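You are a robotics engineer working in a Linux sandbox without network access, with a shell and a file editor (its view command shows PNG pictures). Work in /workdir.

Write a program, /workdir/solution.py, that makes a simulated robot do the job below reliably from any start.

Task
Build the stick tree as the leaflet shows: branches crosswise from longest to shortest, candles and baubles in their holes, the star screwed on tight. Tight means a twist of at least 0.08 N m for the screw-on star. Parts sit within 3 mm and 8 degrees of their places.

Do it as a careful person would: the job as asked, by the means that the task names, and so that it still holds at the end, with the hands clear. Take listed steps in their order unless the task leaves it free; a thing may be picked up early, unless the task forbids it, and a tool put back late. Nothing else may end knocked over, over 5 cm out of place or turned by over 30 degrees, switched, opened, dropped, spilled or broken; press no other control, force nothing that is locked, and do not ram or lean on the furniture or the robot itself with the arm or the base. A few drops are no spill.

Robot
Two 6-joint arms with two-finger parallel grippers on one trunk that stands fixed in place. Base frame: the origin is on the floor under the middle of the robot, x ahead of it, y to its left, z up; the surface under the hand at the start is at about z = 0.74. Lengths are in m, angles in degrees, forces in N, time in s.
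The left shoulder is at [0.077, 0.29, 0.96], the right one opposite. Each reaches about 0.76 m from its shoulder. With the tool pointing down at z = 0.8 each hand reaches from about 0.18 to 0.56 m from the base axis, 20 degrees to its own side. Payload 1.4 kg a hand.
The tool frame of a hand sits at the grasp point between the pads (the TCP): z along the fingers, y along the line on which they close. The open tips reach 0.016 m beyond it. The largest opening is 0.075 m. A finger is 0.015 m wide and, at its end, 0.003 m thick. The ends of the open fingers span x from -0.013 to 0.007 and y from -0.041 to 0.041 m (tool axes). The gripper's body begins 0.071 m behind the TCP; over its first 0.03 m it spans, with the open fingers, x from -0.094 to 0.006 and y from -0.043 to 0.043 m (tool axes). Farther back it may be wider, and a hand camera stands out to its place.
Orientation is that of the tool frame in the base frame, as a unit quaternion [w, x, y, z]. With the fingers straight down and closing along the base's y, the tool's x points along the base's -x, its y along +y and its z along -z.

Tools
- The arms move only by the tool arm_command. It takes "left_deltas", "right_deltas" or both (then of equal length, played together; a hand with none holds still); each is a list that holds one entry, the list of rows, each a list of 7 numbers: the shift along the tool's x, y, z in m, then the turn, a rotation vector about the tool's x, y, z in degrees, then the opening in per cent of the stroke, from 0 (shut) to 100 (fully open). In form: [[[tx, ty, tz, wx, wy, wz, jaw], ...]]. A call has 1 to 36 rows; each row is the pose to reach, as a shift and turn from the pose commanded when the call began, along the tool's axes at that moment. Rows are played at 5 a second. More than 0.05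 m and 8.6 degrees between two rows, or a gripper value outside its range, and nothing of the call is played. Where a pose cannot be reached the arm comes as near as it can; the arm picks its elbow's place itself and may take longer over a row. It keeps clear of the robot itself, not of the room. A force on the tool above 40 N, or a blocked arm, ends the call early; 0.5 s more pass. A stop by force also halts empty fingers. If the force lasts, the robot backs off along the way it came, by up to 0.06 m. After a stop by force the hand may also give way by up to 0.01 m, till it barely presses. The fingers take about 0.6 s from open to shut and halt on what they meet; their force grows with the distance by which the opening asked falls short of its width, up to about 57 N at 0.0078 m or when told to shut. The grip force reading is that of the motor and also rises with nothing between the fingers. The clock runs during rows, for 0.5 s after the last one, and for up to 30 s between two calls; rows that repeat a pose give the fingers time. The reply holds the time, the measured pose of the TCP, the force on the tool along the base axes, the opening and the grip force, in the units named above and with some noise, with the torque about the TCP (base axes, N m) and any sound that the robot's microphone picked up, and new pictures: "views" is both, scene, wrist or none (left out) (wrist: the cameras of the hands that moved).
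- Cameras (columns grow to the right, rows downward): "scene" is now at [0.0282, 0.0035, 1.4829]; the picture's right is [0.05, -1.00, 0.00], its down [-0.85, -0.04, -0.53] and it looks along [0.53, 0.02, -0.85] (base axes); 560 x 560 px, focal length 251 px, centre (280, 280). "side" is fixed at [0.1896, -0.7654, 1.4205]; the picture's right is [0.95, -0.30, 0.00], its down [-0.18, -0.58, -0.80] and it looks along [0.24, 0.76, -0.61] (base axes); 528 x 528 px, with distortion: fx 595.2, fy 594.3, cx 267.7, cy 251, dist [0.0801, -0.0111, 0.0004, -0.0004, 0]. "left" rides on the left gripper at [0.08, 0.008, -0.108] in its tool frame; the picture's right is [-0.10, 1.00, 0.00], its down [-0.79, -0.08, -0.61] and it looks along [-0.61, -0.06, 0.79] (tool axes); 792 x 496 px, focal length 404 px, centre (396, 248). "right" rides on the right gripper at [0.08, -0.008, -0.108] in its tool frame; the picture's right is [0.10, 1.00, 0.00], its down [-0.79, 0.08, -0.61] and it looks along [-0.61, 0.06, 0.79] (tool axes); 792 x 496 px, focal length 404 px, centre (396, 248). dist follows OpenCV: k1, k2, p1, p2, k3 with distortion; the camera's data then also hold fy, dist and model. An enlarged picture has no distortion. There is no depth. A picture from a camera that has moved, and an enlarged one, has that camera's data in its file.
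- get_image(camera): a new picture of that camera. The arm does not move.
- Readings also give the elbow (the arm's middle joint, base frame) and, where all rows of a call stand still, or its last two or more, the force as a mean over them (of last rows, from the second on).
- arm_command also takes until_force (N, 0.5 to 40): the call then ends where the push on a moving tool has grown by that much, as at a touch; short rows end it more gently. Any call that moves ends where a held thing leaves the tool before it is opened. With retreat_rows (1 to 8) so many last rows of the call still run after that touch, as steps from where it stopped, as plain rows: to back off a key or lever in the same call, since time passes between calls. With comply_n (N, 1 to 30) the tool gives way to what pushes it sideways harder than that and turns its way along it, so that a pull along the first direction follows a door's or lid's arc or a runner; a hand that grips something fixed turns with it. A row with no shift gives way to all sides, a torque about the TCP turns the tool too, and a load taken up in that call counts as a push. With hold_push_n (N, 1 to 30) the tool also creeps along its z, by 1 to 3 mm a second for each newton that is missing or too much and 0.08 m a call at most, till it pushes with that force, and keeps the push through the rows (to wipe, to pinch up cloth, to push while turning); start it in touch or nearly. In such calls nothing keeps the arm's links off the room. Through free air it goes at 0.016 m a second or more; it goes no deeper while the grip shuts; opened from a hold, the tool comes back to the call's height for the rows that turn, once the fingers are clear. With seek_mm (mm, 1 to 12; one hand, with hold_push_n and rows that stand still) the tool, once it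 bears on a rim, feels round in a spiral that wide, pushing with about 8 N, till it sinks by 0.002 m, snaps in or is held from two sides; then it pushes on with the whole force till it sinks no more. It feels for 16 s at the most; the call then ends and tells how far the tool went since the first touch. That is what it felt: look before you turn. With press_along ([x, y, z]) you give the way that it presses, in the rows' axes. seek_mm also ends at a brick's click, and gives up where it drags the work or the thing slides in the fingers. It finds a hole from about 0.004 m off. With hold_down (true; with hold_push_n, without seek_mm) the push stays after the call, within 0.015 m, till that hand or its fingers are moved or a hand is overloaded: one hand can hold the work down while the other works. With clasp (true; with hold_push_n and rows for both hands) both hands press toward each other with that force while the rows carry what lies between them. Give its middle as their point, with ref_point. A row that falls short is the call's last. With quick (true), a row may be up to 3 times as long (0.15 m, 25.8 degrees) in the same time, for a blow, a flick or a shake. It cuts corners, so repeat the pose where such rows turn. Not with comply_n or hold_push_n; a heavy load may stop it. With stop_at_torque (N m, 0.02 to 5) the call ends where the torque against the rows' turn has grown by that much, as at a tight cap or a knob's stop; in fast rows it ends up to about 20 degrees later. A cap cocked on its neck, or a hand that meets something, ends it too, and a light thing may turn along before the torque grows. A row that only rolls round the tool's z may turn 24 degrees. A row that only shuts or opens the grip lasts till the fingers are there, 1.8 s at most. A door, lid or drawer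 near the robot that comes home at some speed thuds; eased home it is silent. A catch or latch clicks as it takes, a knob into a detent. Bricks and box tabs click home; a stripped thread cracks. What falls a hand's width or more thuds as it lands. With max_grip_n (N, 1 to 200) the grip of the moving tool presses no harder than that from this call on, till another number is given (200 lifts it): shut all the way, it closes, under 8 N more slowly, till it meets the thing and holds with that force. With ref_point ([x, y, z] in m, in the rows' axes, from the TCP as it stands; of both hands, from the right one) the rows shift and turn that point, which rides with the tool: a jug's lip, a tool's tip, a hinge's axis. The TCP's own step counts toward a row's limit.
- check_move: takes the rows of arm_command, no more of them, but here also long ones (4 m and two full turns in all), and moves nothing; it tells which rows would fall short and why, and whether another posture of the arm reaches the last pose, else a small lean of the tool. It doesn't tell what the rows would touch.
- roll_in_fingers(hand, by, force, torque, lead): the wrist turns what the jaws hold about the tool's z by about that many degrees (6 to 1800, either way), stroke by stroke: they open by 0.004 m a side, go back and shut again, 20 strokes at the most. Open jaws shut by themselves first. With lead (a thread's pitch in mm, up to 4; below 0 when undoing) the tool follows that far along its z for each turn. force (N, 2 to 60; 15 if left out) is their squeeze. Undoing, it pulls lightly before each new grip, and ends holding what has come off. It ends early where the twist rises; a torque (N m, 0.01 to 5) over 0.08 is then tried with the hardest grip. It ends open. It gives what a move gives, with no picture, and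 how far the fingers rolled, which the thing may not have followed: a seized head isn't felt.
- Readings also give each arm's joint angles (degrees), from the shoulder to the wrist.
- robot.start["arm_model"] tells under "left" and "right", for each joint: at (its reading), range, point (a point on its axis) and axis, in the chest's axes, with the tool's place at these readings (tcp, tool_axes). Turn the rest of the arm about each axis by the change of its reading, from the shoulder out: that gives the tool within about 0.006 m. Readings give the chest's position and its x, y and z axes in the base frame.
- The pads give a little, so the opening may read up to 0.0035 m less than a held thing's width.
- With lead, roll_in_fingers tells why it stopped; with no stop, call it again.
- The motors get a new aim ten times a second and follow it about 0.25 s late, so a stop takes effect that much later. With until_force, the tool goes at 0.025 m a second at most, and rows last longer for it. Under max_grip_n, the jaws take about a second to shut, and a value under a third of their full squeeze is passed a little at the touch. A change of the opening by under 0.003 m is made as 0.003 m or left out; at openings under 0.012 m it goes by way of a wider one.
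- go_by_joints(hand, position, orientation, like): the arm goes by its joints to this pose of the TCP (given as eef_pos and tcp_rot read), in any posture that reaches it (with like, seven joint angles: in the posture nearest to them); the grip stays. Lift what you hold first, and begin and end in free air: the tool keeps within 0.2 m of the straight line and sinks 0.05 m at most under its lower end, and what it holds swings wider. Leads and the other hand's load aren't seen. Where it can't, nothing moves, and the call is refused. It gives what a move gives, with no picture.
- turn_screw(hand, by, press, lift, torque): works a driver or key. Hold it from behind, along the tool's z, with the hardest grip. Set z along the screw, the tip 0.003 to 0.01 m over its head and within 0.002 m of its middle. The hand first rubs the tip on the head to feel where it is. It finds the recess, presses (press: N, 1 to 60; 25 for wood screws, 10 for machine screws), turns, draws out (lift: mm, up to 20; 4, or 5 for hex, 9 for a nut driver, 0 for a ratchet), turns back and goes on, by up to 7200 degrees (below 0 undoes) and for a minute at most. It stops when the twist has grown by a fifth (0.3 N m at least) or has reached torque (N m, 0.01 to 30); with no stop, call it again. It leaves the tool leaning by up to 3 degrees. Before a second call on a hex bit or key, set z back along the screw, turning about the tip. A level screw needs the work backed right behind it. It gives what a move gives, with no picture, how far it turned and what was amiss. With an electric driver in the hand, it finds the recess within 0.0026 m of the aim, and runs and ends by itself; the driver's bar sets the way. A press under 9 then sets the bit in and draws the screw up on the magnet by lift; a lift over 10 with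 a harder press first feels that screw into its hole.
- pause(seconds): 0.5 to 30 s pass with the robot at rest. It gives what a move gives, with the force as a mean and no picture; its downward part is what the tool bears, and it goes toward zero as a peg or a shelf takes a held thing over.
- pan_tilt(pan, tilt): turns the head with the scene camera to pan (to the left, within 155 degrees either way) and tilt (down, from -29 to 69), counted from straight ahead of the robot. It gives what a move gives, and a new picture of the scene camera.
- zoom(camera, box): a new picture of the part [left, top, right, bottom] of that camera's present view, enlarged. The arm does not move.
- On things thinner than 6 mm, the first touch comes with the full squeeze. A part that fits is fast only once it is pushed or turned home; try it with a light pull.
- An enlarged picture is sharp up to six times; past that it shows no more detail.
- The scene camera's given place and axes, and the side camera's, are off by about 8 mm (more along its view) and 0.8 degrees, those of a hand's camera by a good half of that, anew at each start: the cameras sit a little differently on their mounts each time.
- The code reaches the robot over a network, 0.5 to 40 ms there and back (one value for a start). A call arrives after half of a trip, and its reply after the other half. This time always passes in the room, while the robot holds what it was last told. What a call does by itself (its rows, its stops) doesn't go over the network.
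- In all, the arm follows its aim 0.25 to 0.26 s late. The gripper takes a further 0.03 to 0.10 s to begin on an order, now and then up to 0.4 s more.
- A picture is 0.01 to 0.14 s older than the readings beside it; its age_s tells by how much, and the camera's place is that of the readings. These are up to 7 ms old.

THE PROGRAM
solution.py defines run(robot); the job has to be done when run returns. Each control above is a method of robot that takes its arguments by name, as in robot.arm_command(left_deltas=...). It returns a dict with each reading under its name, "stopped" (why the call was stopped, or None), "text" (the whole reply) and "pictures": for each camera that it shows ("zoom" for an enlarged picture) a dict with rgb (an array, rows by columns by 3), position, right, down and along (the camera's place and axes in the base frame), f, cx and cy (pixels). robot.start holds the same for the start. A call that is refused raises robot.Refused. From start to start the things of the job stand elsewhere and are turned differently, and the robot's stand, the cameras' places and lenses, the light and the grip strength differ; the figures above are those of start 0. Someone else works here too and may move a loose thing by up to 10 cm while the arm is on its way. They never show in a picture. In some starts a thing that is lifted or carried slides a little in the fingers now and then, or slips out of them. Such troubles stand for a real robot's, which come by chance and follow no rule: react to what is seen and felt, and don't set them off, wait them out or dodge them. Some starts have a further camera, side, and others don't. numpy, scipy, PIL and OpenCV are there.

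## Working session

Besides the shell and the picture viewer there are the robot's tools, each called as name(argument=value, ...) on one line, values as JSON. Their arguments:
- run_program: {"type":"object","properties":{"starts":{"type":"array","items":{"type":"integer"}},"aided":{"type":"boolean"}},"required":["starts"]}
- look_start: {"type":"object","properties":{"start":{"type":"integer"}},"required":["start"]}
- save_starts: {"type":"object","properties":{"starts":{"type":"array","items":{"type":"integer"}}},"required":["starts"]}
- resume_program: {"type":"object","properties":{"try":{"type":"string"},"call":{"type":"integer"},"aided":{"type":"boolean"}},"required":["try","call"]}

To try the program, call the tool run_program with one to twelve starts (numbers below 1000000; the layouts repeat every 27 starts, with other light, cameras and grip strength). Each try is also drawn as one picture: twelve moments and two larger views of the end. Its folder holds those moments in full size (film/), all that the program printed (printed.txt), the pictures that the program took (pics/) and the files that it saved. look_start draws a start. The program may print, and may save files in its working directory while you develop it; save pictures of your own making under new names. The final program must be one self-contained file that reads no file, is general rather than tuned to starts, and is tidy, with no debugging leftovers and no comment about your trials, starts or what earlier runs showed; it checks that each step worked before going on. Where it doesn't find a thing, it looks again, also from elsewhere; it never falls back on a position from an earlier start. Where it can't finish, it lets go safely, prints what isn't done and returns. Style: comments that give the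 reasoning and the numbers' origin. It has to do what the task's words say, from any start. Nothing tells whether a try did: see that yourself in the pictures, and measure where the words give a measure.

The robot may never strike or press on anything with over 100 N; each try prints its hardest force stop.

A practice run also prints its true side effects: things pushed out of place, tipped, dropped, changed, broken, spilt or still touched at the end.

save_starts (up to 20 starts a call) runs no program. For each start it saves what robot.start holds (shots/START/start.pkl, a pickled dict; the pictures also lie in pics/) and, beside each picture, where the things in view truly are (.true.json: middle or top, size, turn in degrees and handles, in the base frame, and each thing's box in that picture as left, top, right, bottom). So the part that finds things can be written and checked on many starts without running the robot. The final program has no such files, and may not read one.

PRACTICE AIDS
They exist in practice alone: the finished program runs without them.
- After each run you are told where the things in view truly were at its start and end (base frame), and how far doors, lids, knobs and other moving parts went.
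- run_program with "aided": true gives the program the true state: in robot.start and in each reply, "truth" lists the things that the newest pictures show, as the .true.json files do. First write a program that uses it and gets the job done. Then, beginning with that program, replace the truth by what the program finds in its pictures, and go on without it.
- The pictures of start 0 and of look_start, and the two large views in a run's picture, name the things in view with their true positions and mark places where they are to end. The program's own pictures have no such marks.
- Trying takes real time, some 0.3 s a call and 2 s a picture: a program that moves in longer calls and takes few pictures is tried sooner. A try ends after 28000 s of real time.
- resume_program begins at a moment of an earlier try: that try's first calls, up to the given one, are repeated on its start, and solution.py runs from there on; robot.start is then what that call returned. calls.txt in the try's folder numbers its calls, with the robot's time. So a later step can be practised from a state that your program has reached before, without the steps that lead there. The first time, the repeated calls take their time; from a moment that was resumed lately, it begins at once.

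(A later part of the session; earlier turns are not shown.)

```bash
cd /workdir; wc -l src/*.py; cat runs/017_start12/dev.txt | cut -c1-220 | head -120
```

```text
   181 src/arm.py
   149 src/body.py
    54 src/devlog.py
    14 src/eye.py
   261 src/fit.py
    13 src/head.py
   305 src/job.py
   154 src/kin.py
   136 src/parts.py
   146 src/plan.py
   248 src/rig.py
   106 src/scout.py
   174 src/shapes.py
   209 src/survey.py
    22 src/x1.py
    38 src/x2.py
    65 src/x3.py
    13 src/x4.py
    25 src/x5.py
     9 src/x6.py
    27 src/x_base.py
  2349 total
[0] fetch candle left cost 2.5 play 0.008 0.008
[1] travel left 15 rows, miss [ 0.1 -0.8  0.5] [-0.13 -0.01  0.13  0.17  0.07 -0.18] None
[2] pick candle score 0.83 seen 45 moved 0.0006 0.9
[4] pick candle score 0.90 seen 51 moved 0.0006 1.2
[5]    settle [ 1.9 -1.2 -4.5] back [-1.3  1.1  1.6]
[6]    settle [ 1.  -0.5  1.2] back 
[6] at grip [ 1.  -0.5  1.2] opening 0.0291 asked 0.028999999999999998
[7] gripped 0.0118 0.013
[9]    held candle 0.85 None [ 0.7 -0.3 -0.2  1.9 -1.8 -1.7]
[9] lifted 0.86 38 grip off [ 0.6 -0.4  0.   1.8  1.8 -1.6]
[10] travel left 12 rows, miss [-0.5  0.5 -0.7] [ 0.08  0.08 -0.05  0.05 -0.08  0.13] candle
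[11] travel right 29 rows, miss [0.2 1.1 0.3] [-0.02  0.06  0.09 -0.17  0.23  0.21] None
[13]    held candle 0.89 None [ -0.6   0.1   0.9   0.2 -14.9   1.9]
[13] line up candle score 0.88 59 on 0.99 106 [ 0.58  0.14 -8.01] [ 0.6 -0.5  0.1]
[14]    settle [ 0.3 -1.3  0.3] back [0.9 0.4 0.9]
[15]    settle [ 0.1 -0.8  0.9] back 
[16]    settle [-0.8  0.3 -1.4] back 
[17]    settle [0.1 0.1 0.5] back 
[19]    held candle 0.89 None [-0.2 -0.   0.6  1.5 -5.9  0.4]
[19] line up candle score 0.80 56 on 0.98 109 [0.06 0.02 0.49] [ 0.4 -0.  -0.1]
[22]    held candle 0.86 None [0.  0.  0.6 0.5 1.1 0.8]
[22] tip [0.1 0.4 8.9] scores 0.83 0.97 carrier [ 2. -0.] 89.83834291229293
[27] left candle 0.98 80 [0.5 0.4 0.2] tilt [ 0.005 -0.002]
[27] saved seat11 357
[27] fetch candle right cost 2.4 play 0.008 0.008
[28] travel left 12 rows, miss [-0.3 -0.9 -0.1] [-0.15 -0.26 -0.27 -0.13 -0.01  0.06] None
[29] travel right 26 rows, miss [-1.5  0.1 -0.4] [ 0.07 -0.12 -0.16  0.21 -0.06 -0.11] None
[30] pick candle score 0.97 seen 44 moved 0.0003 2.1
[32] pick candle score 0.87 seen 53 moved 0.0003 1.9
[33]    settle [ 1.2  1.9 -5.6] back [-0.6  0.2  1.5]
[34]    settle [ 0.5 -0.1  0.2] back 
[34] at grip [ 0.5 -0.1  0.2] opening 0.0294 asked 0.028999999999999998
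[35] gripped 0.0118 0.013
[37]    held candle 0.92 None [ 0.2 -0.2 -0.1  0.4  6.4 -0.7]
[37] lifted 0.95 39 grip off [ 0.5 -0.3 -0.2  0.   0.  -0.1]
[39] travel right 36 rows, miss [0.3 0.9 0.4] [-0.04  0.09  0.23  0.07  0.18 -0.02] candle
[40] travel left 10 rows, miss [-0.2  0.2  0.1] [ 0.11  0.19  0.17  0.45 -0.21 -0.52] None
[42]    held candle 0.84 None [-0.9  0.2  1.5 -0.2 -9.1 -0. ]
[42] line up candle score 0.78 55 on 0.92 142 [-1.39 -0.56 -8.76] [ 0.1  0.4 -0. ]
[43]    settle [-0.2 -0.4 -0.2] back [ 0.1 -0.1  1.2]
[45]    held candle 0.82 None [-0.   0.1 -0.1 -4.  -1.1  3. ]
[45] line up candle score 0.77 53 on 0.92 142 [ 0.41 -0.69 -0.17] [-0.1 -0.1 -0.1]
[45]    settle [ 0.4 -0.7 -0.2] back [ 0.1 -0.1  1.2]
[46]    settle [ 0.2 -0.1  1.2] back 
[47]    settle [-0.4  0.2 -0.2] back 
[49]    held candle 0.82 -40 [ 0.4  0.   0.  -0.1 15.3  0.5]
[49] line up candle score 0.79 56 on 0.90 143 [-0.4   0.18  0.08] [ 0.  -0.2  0. ]
[52]    held candle 0.78 -40 [ 0.   0.   0.1 -3.7  5.2  2.9]
[52] tip [-0.  -0.1  7.9] scores 0.79 0.94 carrier [-1. 12.] -0.14209859158098176
[57] left candle 0.94 73 [-0.4  0.2  0.4] tilt [ 0.007 -0.002]
[57] saved seat10 387
[57] fetch candle right cost 2.1 play 0.008 0.008
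[58] travel left 10 rows, miss [-0.3 -0.4  1. ] [-0.04 -0.15  0.1   0.19 -0.06 -0.12] None
[59] travel right 30 rows, miss [-1.2  0.5 -0.6] [ 0.04 -0.16 -0.49 -0.42  0.07 -0.09] None
[60] pick candle score 0.93 seen 45 moved 0.0011 0.8
[62] pick candle score 0.90 seen 53 moved 0.0010 0.7
[63]    settle [ 1.8  0.5 -4. ] back [-0.7  0.3  1.6]
[64]    settle [-1.  -0.3 -1.5] back 
[65]    settle [-0.  -0.4 -0.2] back 
[65] at grip [-0.  -0.4 -0.2] opening 0.029 asked 0.028999999999999998
[66] gripped 0.0118 0.013
[68]    held candle 0.84 None [ 0.4 -0.2  0.3 -1.4  6.5  0.3]
[68] lifted 0.88 40 grip off [-0.  -0.2  0.5 -2.1  5.5  0.4]
[69] travel right 12 rows, miss [-0.1 -0.1 -1.7] [ 0.04  0.09 -0.23 -0.35 -0.14 -0.11] candle
[70] travel left 25 rows, miss [-1.1  2.3 -2.3] [ 0.01 -0.09 -0.47  0.07  0.01  0.11] None
[72]    held candle 0.87 None [ 0.2 -0.  -0.6  1.1 -1.6 -1.3]
[72] line up candle score 0.85 60 on 0.99 113 [-0.52  0.86 -6.49] [-0.6 -0.4 -0.4]
[73]    settle [ 0.  -0.2  1.1] back [-0.6  0.7  0.5]
[75]    held candle 0.88 None [ 0.3 -0.  -0.4  1.3 13.1 -1.7]
[75] line up candle score 0.88 59 on 0.98 112 [ 0.21 -0.06  1.5 ] [ 0.4 -0.1  0. ]
[75]    settle [ 0.2 -0.1  1.5] back [-0.6  0.7  0.5]
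[76]    settle [-0.4 -0.7 -0.9] back 
[77]    settle [ 0.7 -0.1 -0.6] back 
[78]    settle [ 0.4  0.5 -0.5] back 
[80]    held candle 0.88 None [-0.1  0.   0.  -0.8  1.7 -0. ]
[80] line up candle score 0.86 60 on 0.97 111 [ 0.49 -0.07 -0.88] [ 0.  -0.3 -0.3]
[83]    held candle 0.91 None [-0.1  0.   0.   0.9  1.4 -0.5]
[83] tip [-0.2 -0.2  7.6] scores 0.91 0.99 carrier [ 2. 21.] 88.81965169738434
[88] left candle 0.94 81 [-0.3 -0.1  0.4] tilt [ 0.005 -0.   ]
[88] saved seat12 418
[88] fetch candle left cost 5.9 play 0.008 0.0006
[89] travel right 12 rows, miss [-0.   0.5  0.3] [-0.11  0.16  0.23  0.3   0.35  0.21] None
[91] travel left 32 rows, miss [ 2.6 -0.1  2.6] [0.04 0.02 0.54 0.2  0.12 0.13] None
[92] pick candle score 0.85 seen 44 moved 0.0012 0.8
[94] pick candle score 0.94 seen 50 moved 0.0010 0.7
[95]    settle [ 1.7 -0.3 -5.5] back [-1.2 -0.2  2.7]
[96]    settle [0.2 0.5 0.3] back 
[96] at grip [0.2 0.5 0.3] opening 0.0294 asked 0.028999999999999998
[97] gripped 0.0114 0.013
[99]    held candle 0.82 None [  0.1   0.6  -0.1 -10.5 -16.9  12.7]
[99] lifted 0.92 48 grip off [ -0.6   0.6  -0.1 -11.5 -22.1  14. ]
[100] travel left 13 rows, miss [ 0.1 -0.  -1.1] [ 0.01  0.94  1.65  1.15 -0.06 -0.34] candle
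[101] travel right 13 rows, miss [0.9 1.1 2.4] [ 0.1  -0.09  0.35  0.22 -0.07  0.02] None
[103]    held candle 0.88 None [ 0.  -0.1  0.1 -0.1 13.4 -2.2]
[103] line up candle score 0.88 76 on 0.98 112 [ 0.68  1.39 -7.78] [-0.8 -0.1  0.3]
[104]    settle [ 0.8 -1.2  0.2] back [0.7 0.5 0.8]
[105]    settle [-0.4 -1.3  0.3] back 
[106]    settle [-0.3 -0.1  0.8] back 
[108]    held candle 0.72 -40 [  0.2  -0.   -0.7  -0.3 -14.2  -2.2]
[108] line up candle score 0.76 76 on 0.96 118 [-0.14 -0.1   1.82] [-0.3 -0.1 -0. ]
[108]    settle [-0.1 -0.1  1.8] back [0.7 0.5 0.8]
[109]    settle [ 2.  -0.4  1.5] back 
[110]    settle [-0.3 -1.   0.3] back 
[111]    settle [ 0.2 -1.   1.4] back 
[113]    held candle 0.77 -40 [  0.2   0.   -0.8  -0.9 -16.5  -0.6]
[113] line up candle score 0.74 77 on 0.98 117 [-0.63 -0.69  0.53] [-0.2 -0.1  0.3]
[113]    settle [-0.6 -0.7  0.5] back [0.8 0.5 0.8]
[114]    settle [-1.4 -0.  -1.7] back 
[115]    settle [ 0.5 -0.2  0.5] back 
[116]    settle [-1.1  0.  -1.8] back 
[118]    held candle 0.77 -40 [  0.4   0.1  -0.8  -1.  -12.1  -1.7]
[118] line up candle score 0.82 79 on 0.97 119 [-1.23  0.64 -1.32] [ 0.3  0.3 -0.1]
[118]    settle [-1.2  0.6 -1.3] back [0.8 0.4 0.8]
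[119]    settle [-0.6 -0.2 -1.5] back 
[120]    settle [-1.8  0.5 -4.2] back 
[121]    settle [-0.3 -0.1  2.3] back 
[123]    held candle 0.77 -40 [ 0.6  0.1 -1.3 -2.1  1.  -0.2]
[123] line up candle score 0.77 77 on 0.98 117 [-0.53 -0.06  2.23] [-0.5  0.1  0. ]
[123]    settle [-0.5 -0.1  2.2] back [0.8 0.4 0.8]
[124]    settle [ 0.8 -0.6  1.3] back 
```

```bash
cd /workdir; cat src/job.py
```

```text
# ---------------------------------------------------------------- the job

LIFT = 0.033  # clears all that lies on the table, and keeps a branch below the tree's lowest


class Seat:
    """A part's place in the tree: `local` in the frame of the part that carries it, reached from `depth` above."""

    def __init__(self, name, local, depth, on=None):
        self.name, self.local, self.depth, self.on, self.thing = name, local, depth, on, None

    def upright(self, foot):
        """Its pose in a tree with no play in its holes."""
        return (self.on.upright(foot) if self.on else foot.T) @ self.local

    def pose(self, foot):
        return self.on.thing.T @ self.local if self.on and self.on.thing else self.upright(foot)


def leaflet():
    """The seats in the leaflet's order."""
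    rod = Seat("rod", pose(None, (0, 0, SOCKET_TOP - SOCKET_DEPTH)), SOCKET_DEPTH)
    branches = []
    for level in range(len(BRANCH_LENGTHS)):
        under = SOCKET_DEPTH + level * BRANCH_HEIGHT
        branches.append(Seat(f"branch {level + 1}", pose(rot_z(0 if level % 2 else 90), (0, 0, under + BRANCH_HEIGHT / 2)),
                             ROD_LENGTH - under, rod))
    ornaments = [Seat(ORNAMENT_ON[level], pose(None, (end * (BRANCH_LENGTHS[level] / 2 - HOLE_FROM_END), 0,
                                                      BRANCH_HEIGHT / 2 - STEM_LENGTH)), STEM_LENGTH, branches[level])
                 for level in (1, 0, 5, 4) for end in (1, -1)]
    return [rod, *branches, *ornaments, Seat("star", pose(None, (0, 0, ROD_NECK)), ROD_LENGTH - ROD_NECK, rod)]


def facing(T, like):
    """The turn of T by a multiple of 90 degrees about its z that comes nearest to the pose `like`."""
    return pose(rot_z(90 * round(heading(T[:3, :3].T @ like[:3, 0]) / 90)))


class Job(Scout):

    def __init__(self, robot):
        super().__init__(robot)
        self.seats = leaflet()

    def solids(self, but=(), more=()):
        """For each hand, what it has to keep off while the other is parked."""
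        things = self.bench.things(but) + self.bench.room + list(more)
        return {hand: Solids(things, self.other(arm).beads(self.other(arm).solve(PARKED[OTHER[hand]])))
                for hand, arm in self.arms.items()}

    def touched(self):
        """The tree may have shifted. Pictures hardly tell how the rod is turned, but its socket keeps it square."""
        self.bench.foot.doubt = SLID
        for thing in self.bench.built:
            thing.doubt = TOUCHED
        rod = self.seats[0].thing
        if rod:
            rod.T = rod.T @ pose(rot_z(heading(rod.T[:3, :3].T @ self.bench.foot.T[:3, 0])))

    def spot_of(self, seat, solids):
        if seat.name in ("candle", "bauble"):
            return Spot(seat.name, [seat.pose(self.bench.foot) @ pose(None, h * UP) for h in (0.003, 0.007)], 0.018, solids, True)
        return Spot(seat.name, [seat.upright(self.bench.foot)], seat.depth + 0.012, solids, True)

    def free_poses(self, thing):
        """Poses in which a part could rest on the board or the table, clear of other parts and of the tree to come."""
        bench = self.bench
        tree = [part(seat.name, seat.upright(bench.foot)) for seat in self.seats[1:3]]
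        near = Solids([t for t in bench.things([thing]) if t.name != "board"] +
                      [Thing(t.shape, shifted(t.T, (0, 0, BOARD_TOP - t.p[2]))) for t in tree])
        R, height = resting(thing.name)
        for _ in range(3000):
            p = np.array([self.rng.uniform(0.24, 0.58), self.rng.uniform(-0.38, 0.38), 0])
            T = pose(rot_z(self.rng.uniform(0, 360)) @ R)
            T[:3, 3] = p + (bench.floor(p) + height) * UP - T[:3, :3] @ thing.shape.bounds[0] * (1, 1, 0)
            beads = moved_beads(T, thing.shape.beads)
            level = {bench.floor(b[:3] + d) for b in beads[::3] for d in 0.012 * np.array([(1, 1, 0), (-1, -1, 0)])}
            x = apply(inv(bench.frame), beads[:, :3])[:, 0]
            if len(level) == 1 and -0.16 < x.min() and x.max() < 0.19 and near.gap(beads) > 0.025:
                yield T

    def shift_aside(self, thing, goal, more=()):
        """Lay a part down where it can be taken with a hold that serves at the spot `goal`."""
        arms = self.arms.values()
        solids, later = self.solids([thing]), self.solids([thing], more)
        here = self.where_it_lies(thing)
        found = []
        for T in itertools.islice(self.free_poses(thing), 150):
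            first = best_move(arms, here, Spot(thing.name, [T], LIFT, solids))
            second = first and best_move(arms, goal, Spot(thing.name, [T], LIFT, later), limit=8)
            if second:
                found.append((first[0] + second[0], *first[1:]))
                if len(found) == 4:
                    break
        if not found:
            raise Trouble(f"no way to bring the {thing.name} within reach")
        _, take, leave = min(found, key=lambda f: f[0])
        DEV.say('shift aside', thing.name, take.arm.hand, leave.T[:3, 3])
        self.pick(thing, take)
        self.put_down(leave)

    def where_it_lies(self, thing):
        """The spot for taking a part. A branch that lies aslant on the board's edge may be taken as if it lay flatter."""
        roll = math.degrees(math.atan2(thing.T[2, 1], thing.T[2, 2])) if thing.name.startswith("branch") else 0
        lift = LIFT + (0.012 if thing.name == "rod" else 0)
        rolls = np.linspace(0, -wrap(roll, 90), 1 + int(abs(wrap(roll, 90)) / 8))
        return Spot(thing.name, [thing.T @ pose(rot([np.radians(a), 0, 0])) for a in rolls], lift, self.solids([thing]))

    def pick(self, thing, reach):
        arm, hold = reach.arm, reach.hold
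        self.park(self.other(arm))
        thing.T, thing.doubt = min((thing.T @ turn for turn in twins(thing.name)), key=lambda T: gap(T, reach.T)[1]), FOUND
        grasp = inv(thing.T) @ reach.T @ hold.T
        self.travel(arm, arm.solve(stand_off(thing.T @ grasp)), reach.opening)
        for length in (0.018, 0.005):
            self.look([arm])
            DEV.say('pick', thing.name, 'score %.2f seen %d' % (thing.score, thing.seen), 'moved %.4f %.1f' % gap(thing.T, reach.T))
            if thing.score <= 0.65:
                self.bench.loose.remove(thing)
                raise Trouble(f"the {thing.name} is not where it was")
            self.line(arm, stand_off(thing.T @ grasp, length), 0.008)
        miss = self.settle(arm, thing.T @ grasp, (0, 0, 0.008), (0.0015,) * 3, away=unit(UP - (thing.T @ grasp)[:3, 2]))
        DEV.say('at grip', (miss * 1000).round(1), 'opening', arm.opening, 'asked', arm.jaw)
        self.bench.loose.remove(thing)
        if np.linalg.norm(miss) > 0.005:
            raise Trouble(f"the fingers do not get round the {thing.name}")
        self.set_jaw(arm, hold.width + 0.002, hold.width - 0.002, 0, 0)
        DEV.say('gripped', arm.opening, hold.width)
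        if not 0.8 < (arm.opening + 0.001) / hold.width < 1.25:
            self.set_jaw(arm, reach.opening, reach.opening)
            raise Trouble(f"the fingers missed the {thing.name}")
        # The pads draw the part to the middle between them, and square it unless it catches on its edges.
        square = hold.T if arm.opening < hold.width + 0.0005 else grasp
        arm.held, arm.grip = thing, shifted(inv(square), (inv(arm.tool()) @ thing.T @ grasp)[:3, 3] * (1, 0, 1))
        self.line(arm, shifted(arm.tool(), reach.lift * UP), 0.007)
        self.look([arm])
        DEV.say('lifted %.2f' % thing.score, thing.seen, 'grip off', (difference(arm.grip, inv(hold.T)) * 1000).round(1))

    def put_down(self, reach):
        arm = reach.arm
        self.travel(arm, arm.solve(shifted(reach.T, LIFT * UP) @ inv(arm.grip)))
        self.look([arm])
        self.line(arm, shifted(reach.T, 0.006 * UP) @ inv(arm.grip), 0.008)
        self.line(arm, shifted(reach.T, -0.002 * UP) @ inv(arm.grip), 0.003, free=False)
        thing = self.let_go(reach)
        thing.T, thing.doubt = reach.T, FOUND
        self.bench.loose.append(thing)
        self.look([arm])
        DEV.say('put down', thing.name, 'score %.2f' % thing.score, 'off %.4f %.1f' % gap(thing.T, reach.T))

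    def line_up(self, arm, want, within, eyes, carrier):
        """Bring what a hand holds to the pose that the function `want` gives, which goes by the part `carrier`."""
        for attempt in range(7):
            self.look(*eyes)
            miss = difference(want(), arm.held.T)
            DEV.say('line up', arm.held.name, 'score %.2f %d on %.2f %d' % (arm.held.score, arm.held.seen, carrier.score, carrier.seen), (miss[:3] * 1000).round(2), np.degrees(miss[3:]).round(1))
            if min(arm.held.score, carrier.score) < 0.5:
                raise Trouble(f"the {arm.held.name} or the {carrier.name} is not where it should be")
            if (abs(miss[:3]) < within).all() and np.linalg.norm(miss[3:]) < 0.03:
                return
            goal = want() @ inv(arm.held.T) @ arm.tool()
            if np.linalg.norm(miss[:3]) > 0.005 or np.linalg.norm(miss[3:]) > 0.03:
                self.line(arm, goal, 0.006)
            self.settle(arm, goal, arm.grip[:3, 3], np.multiply(within, 0.8), 3)

    def let_go(self, reach):
        arm = reach.arm
        thing, arm.held = arm.held, None
        self.set_jaw(arm, reach.hold.width - 0.002, reach.opening, reach.opening)
        self.line(arm, stand_off(arm.tool()), 0.008)
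        return thing

    def watch(self, reach, lift, points):
        """Bring the other hand's camera to where it sees the points from another side. Returns the hands that see."""
        arm, watcher = reach.arm, self.other(reach.arm)
        tool = reach.T @ reach.hold.T
        way = [arm.solve(T) for T in [stand_off(tool)] + [shifted(tool, h * UP) for h in np.arange(0, lift + 0.02, 0.02)]]
        swept = np.vstack([arm.beads(q, arm.carried(reach.opening)) for q in way + [arm.q] if q is not None])
        across = tool[:3, 1]
        q = self.viewpoint(watcher, points, lambda sight: 0.2 * (0.3 + abs(unit(sight) @ across)) / np.linalg.norm(sight), swept + (0, 0, 0, 0.008))
        if q is None:
            return [arm]
        self.travel(watcher, q, FULL_OPENING)
        return [arm, watcher]

    def fetch(self, seat):
        """Pick up a part for a seat, in a hold that serves there. Returns the Reach at the seat."""
        for _ in range(3):
            things = [t for t in self.bench.loose if t.name == seat.name]
            if not things:
                raise Trouble(f"the {seat.name} is not to be seen")
            goal = self.spot_of(seat, self.solids(things))
            moves = [(best_move(self.arms.values(), goal, self.where_it_lies(t)), t) for t in things]
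            if any(move for move, _ in moves):
                (cost, place, take), thing = min((m for m in moves if m[0]), key=lambda m: m[0][0])
                DEV.say('fetch', seat.name, take.arm.hand, 'cost %.1f' % cost, 'play', take.play, place.play)
                self.pick(thing, take)
                return place
            self.shift_aside(things[0], goal)
        raise Trouble(f"the {seat.name} stays out of reach")

    def thread_on(self, seat, place):
        """Lower the rod into its socket, or a branch over the rod."""
        arm, foot, rod = place.arm, self.bench.foot, self.seats[0]
        turn = facing(seat.upright(foot), place.T)
        entered = seat.depth - (ROD_LENGTH - ROD_SHAFT)

        def over(height):
            """A branch meets the rod where that leans to, and draws it upright on the way down."""
            lean = apply(rod.thing.T, ROD_NECK * UP) - apply(rod.upright(foot), ROD_NECK * UP) if seat.on else 0
            share = np.clip(1 - (entered - height) / min(entered, 0.036), 0, 1)
            return shifted(seat.upright(foot), share * lean * np.array([1, 1, 0]) + height * UP) @ turn

        # It arrives well over the rod if the arm reaches that far, as it may have slid in the fingers.
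        high = [arm.solve(over(seat.depth + h) @ inv(arm.grip)) for h in (0.035, 0.025, 0.018, 0.012)]
        self.travel(arm, next((q for q in high if arm.room(q) > 2), high[-1]))
        mouth = over(seat.depth)[:3, 3] - (BRANCH_HEIGHT / 2 * UP if seat.on else 0)
        eyes = self.watch(place, seat.depth + 0.02, [mouth + h * UP for h in (-0.02 if seat.on else 0.002, 0.01, 0.035)]), mouth
        steps = [seat.depth - 0.007, seat.depth - 0.019]
        steps += list(np.linspace(steps[-1], -0.002, 2 + int(steps[-1] / 0.045))[1:])
        for attempt in range(4):
            self.line_up(arm, lambda: over(seat.depth + 0.006), (0.0012, 0.0012, 0.003), eyes, rod.thing or foot)
            for height in steps:
                goal = over(height) @ inv(arm.grip)
                self.line(arm, goal, 0.005 if height > entered - 0.01 else 0.008, free=False)
                DEV.say('lowered to %.3f' % height, (difference(arm.tool(), goal) * 1000).round(1))
                if arm.tool()[2, 3] - goal[2, 3] > 0.0045 - min(height, 0):
                    break
            else:
                break
            DEV.say('JAM')
            self.line(arm, over(seat.depth + 0.012) @ inv(arm.grip), 0.008, free=False)
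            self.touched()
        else:
            raise Trouble(f"the {seat.name} jams")
        seat.thing = self.let_go(place)
        seat.thing.T = seat.upright(foot)
        self.bench.built.append(seat.thing)
        self.touched()
        self.look(*eyes)
        DEV.say('left', seat.name, '%.2f' % seat.thing.score, (difference(seat.thing.T, seat.upright(foot)) * 1000).round(1), 'rod', (difference(rod.thing.T, rod.upright(foot)) * 1000).round(1), 'foot', (difference(foot.T, self.bench.frame) * 1000).round(1))

    def stick_in(self, place, carrier, local):
        """Set an ornament's stem into a hole; `local` is its pose there in the frame of the part `carrier`."""
        arm, thing = place.arm, place.arm.held
        turn = pose(rot_z(heading((carrier.T @ local)[:3, :3].T @ place.T[:3, 0])))
        release = (inv(carrier.T @ local) @ place.T)[2, 3]

        def over(height):
            return carrier.T @ local @ pose(None, height * UP) @ turn

        self.travel(arm, arm.solve(over(STEM_LENGTH + 0.012) @ inv(arm.grip)))
        eyes = self.watch(place, 0.02, [over(STEM_LENGTH + h)[:3, 3] for h in (0.001, 0.008, 0.02)]), None
        for attempt in range(8):
            # The stem's chamfer finds the hole from 1.3 mm off. In one short step from there it has no time to stray.
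            self.line_up(arm, lambda: over(STEM_LENGTH + 0.0035), (0.0006, 0.0006, 0.0015), eyes, carrier)
            self.line(arm, over(STEM_LENGTH - 0.0045) @ inv(arm.grip), free=False)
            self.touched()
            self.look(*eyes)
            tip = (inv(over(0)) @ thing.T)[:3, 3]
            DEV.say('tip', (tip * 1000).round(1), 'scores %.2f %.2f' % (thing.score, carrier.score), 'carrier', (carrier.T[2, :2] * 1000).round(), heading(carrier.T[:, 0]))
            if min(thing.score, carrier.score) > 0.5 and tip[2] < STEM_LENGTH - 0.002 and np.linalg.norm(tip[:2]) < 0.0012:
                break
            self.line(arm, shifted(arm.tool(), 0.011 * UP), 0.006, free=False)
            self.touched()
        else:
            raise Trouble(f"the {thing.name} does not find its hole")
        self.line(arm, over(release) @ inv(arm.grip), 0.004, free=False)
        self.let_go(place)
        self.touched()
        thing.T, thing.doubt = over(0), TOUCHED
        return thing, eyes

    def decorate(self, seat, place):
        seat.thing, eyes = self.stick_in(place, seat.on.thing, seat.local)
        self.bench.built.append(seat.thing)
        self.look(*eyes)
        DEV.say('left', seat.name, '%.2f %d' % (seat.thing.score, seat.thing.seen), ((inv(seat.pose(self.bench.foot)) @ seat.thing.T)[:3, 3] * 1000).round(1), 'tilt', seat.thing.T[:2, 2].round(3))

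    def recover(self):
        """Get both hands clear and empty, and look the table over again."""
        for arm in self.arms.values():
            if arm.held:
                solids = self.solids()
                for T in self.free_poses(arm.held):
                    hold = Hold(inv(arm.grip)[:3, :3], inv(arm.grip)[:3, 3], np.zeros(3), arm.opening + 0.001, 0)
                    reach = Spot(arm.held.name, [T], LIFT, solids).reach(arm, hold)
                    if reach:
                        self.put_down(reach)
                        break
            elif self.obstacles(arm).gap(arm.beads()) < 0.015:
                self.line(arm, stand_off(arm.tool()), 0.008)
        self.survey()

    def fill(self, seat):
        for attempt in range(6):
            try:
                if attempt:
                    self.recover()
                step = self.decorate if seat.name in ("candle", "bauble") else self.thread_on
                return step(seat, self.fetch(seat))
            except Trouble as trouble:
                DEV.say('TROUBLE', trouble)
                last = trouble
        raise last
```

```bash
cd /workdir; cat runs/017_start12/dev.txt | cut -c1-200 | tail -n +121 | grep -v settle
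```

```text
[128]    held candle 0.79 -40 [ 0.2  0.  -0.7 -0.8 -3.5 -1. ]
[128] line up candle score 0.83 76 on 0.97 117 [-0.4   0.33  0.2 ] [ 0.2 -0.1 -0. ]
[131]    held candle 0.76 -40 [ 0.4  0.  -0.9 -1.4  0.1 -0.1]
[131] tip [-0.4 -0.4  8.2] scores 0.81 0.96 carrier [0. 5.] -0.1153971338866662
[136] left candle 0.91 72 [ 0.1 -0.   0.3] tilt [-0.004 -0.007]
[136] saved seat9 466
[136] fetch bauble left cost 2.9 play 0.008 0.008
[137] travel right 14 rows, miss [0.1 1.  1.2] [ 0.22 -0.29  0.03  0.06 -0.04 -0.23] None
[138] travel left 15 rows, miss [-0.2  0.1 -0.7] [ 0.15  0.31  0.17  0.21 -0.21 -0.19] None
[139] pick bauble score 0.93 seen 27 moved 0.0027 5.5
[141] pick bauble score 0.92 seen 32 moved 0.0030 6.6
[143] at grip [0.2 0.3 0.4] opening 0.0352 asked 0.035
[144] gripped 0.0173 0.019
[146]    held bauble 0.85 None [-0.6  0.2 -0.1 -5.8 -1.9  6.8]
[146] lifted 0.83 23 grip off [-1.7  0.2 -0.3 -9.5 -3.  11. ]
[147] travel left 17 rows, miss [-1.3  0.6 -1.9] [ 0.02  0.13 -0.14  0.29 -0.03 -0.29] bauble
[148] travel right 17 rows, miss [-1.2  1.7  0.9] [ 0.18  0.1   0.38  0.36  0.11 -0.37] None
[150]    held bauble 0.87 None [  0.7   0.1  -1.1  -2.8 -10.    3.7]
[150] line up bauble score 0.90 32 on 0.99 147 [ 3.07 -2.59 -6.4 ] [0.7 0.8 0.1]
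[156]    held bauble 0.86 -7 [ -0.4  -0.    0.6   0.8 -37.8  -0.2]
[156] line up bauble score 0.90 33 on 0.96 146 [-1.24  0.02 -1.06] [1.8 0.1 0.1]
[162]    held bauble 0.87 None [-0.   0.   0.  -3.1 15.9  3.5]
[162] line up bauble score 0.93 33 on 0.97 147 [ 1.61 -0.7   1.33] [-1.2  0.4  0. ]
[166]    held bauble 0.83 None [-0.  -0.   0.1  1.5  7.4 -1.4]
[166] line up bauble score 0.86 33 on 0.98 145 [ 0.64 -0.51  0.77] [-0.4 -0.2 -0.2]
[171]    held bauble 0.83 None [-0.   0.   0.  -0.9 -0.2  1.4]
[171] line up bauble score 0.85 33 on 0.98 146 [-0.51 -0.46 -0.65] [ 0.2  0.  -0.1]
[174]    held bauble 0.79 -40 [-0.1 -0.   0.1 -0.7  0.9  0.9]
[174] tip [-0.3  0.2  8.2] scores 0.81 0.97 carrier [-0.  7.] 89.5244462377582
[179] left bauble 0.90 31 [0.2 0.3 0.3] tilt [0.012 0.   ]
[179] saved seat15 509
[179] fetch bauble right cost 2.0 play 0.008 0.008
[180] travel left 12 rows, miss [ 0.3 -0.1  0.4] [ 0.1  -0.18 -0.04 -0.12 -0.24 -0.15] None
[181] travel right 21 rows, miss [0.3 0.  0.1] [ 0.2   0.02  0.08  0.06 -0.36  0.06] None
[182] pick bauble score 0.95 seen 26 moved 0.0021 3.6
[184] pick bauble score 0.84 seen 31 moved 0.0016 4.0
[186] at grip [-1.4 -0.4 -1.3] opening 0.0347 asked 0.035
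[187] gripped 0.0173 0.019
[189]    held bauble 0.91 None [ 0.3  0.1 -0.4 -3.6 -6.5  3. ]
[189] lifted 0.88 24 grip off [  2.1   0.1  -0.4  -5.4 -12.8   4.6]
[190] travel right 29 rows, miss [ 0.2  0.3 -1.4] [-0.08  0.15 -0.04 -0.13  0.23  0.06] bauble
[191] travel left 11 rows, miss [ 0.4  0.9 -1.1] [ 0.07  0.02 -0.12 -0.1   0.26 -0.15] None
[193]    held bauble 0.82 -40 [ 0.6 -0.1 -1.2  2.3  0.6 -2.4]
[193] line up bauble score 0.75 32 on 0.97 122 [ 1.46  0.72 -7.52] [ 0.3 -0.4 -0.1]
[197]    held bauble 0.67 -40 [ 0.3  0.  -0.2 -0.7 11.6  0.5]
[197] line up bauble score 0.64 31 on 0.96 123 [-0.05  0.45  1.26] [ 0.1 -1.1 -0.2]
[200]    held bauble 0.61 -40 [-0.   0.   0.1 -0.1  3.9 -0.1]
[200] tip [0.3 0.4 8.2] scores 0.63 0.96 carrier [-1.  7.] -0.48081397446759466
[205] left bauble 0.79 30 [-0.3  0.5  0.1] tilt [ 0.001 -0.003]
[205] saved seat14 535
[205] TROUBLE no way to bring the bauble within reach
[206] travel left 11 rows, miss [ 0.3  0.5 -0.4] [ 0.05  0.01 -0.08 -0.19  0.04 -0.04] None
[207] travel right 19 rows, miss [ 0.5  0.6 -0.2] [ 0.08 -0.01 -0.04 -0.08  0.17  0.09] None
[210] survey [('bauble', [0.438, -0.115, 0.748]), ('bauble', [0.524, 0.029, 0.749]), ('star', [0.606, -0.109, 0.755])] missing []
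[210] TROUBLE no way to bring the bauble within reach
[213] survey [('bauble', [0.438, -0.115, 0.748]), ('bauble', [0.524, 0.029, 0.749]), ('star', [0.606, -0.109, 0.755])] missing []
[213] TROUBLE no way to bring the bauble within reach
[216] survey [('bauble', [0.438, -0.115, 0.748]), ('bauble', [0.524, 0.029, 0.749]), ('star', [0.606, -0.109, 0.755])] missing []
[216] TROUBLE no way to bring the bauble within reach
[219] survey [('bauble', [0.438, -0.115, 0.748]), ('bauble', [0.524, 0.029, 0.749]), ('star', [0.606, -0.109, 0.755])] missing []
[219] TROUBLE no way to bring the bauble within reach
[222] survey [('bauble', [0.438, -0.115, 0.748]), ('bauble', [0.524, 0.029, 0.749]), ('star', [0.606, -0.109, 0.755])] missing []
[222] TROUBLE no way to bring the bauble within reach
```

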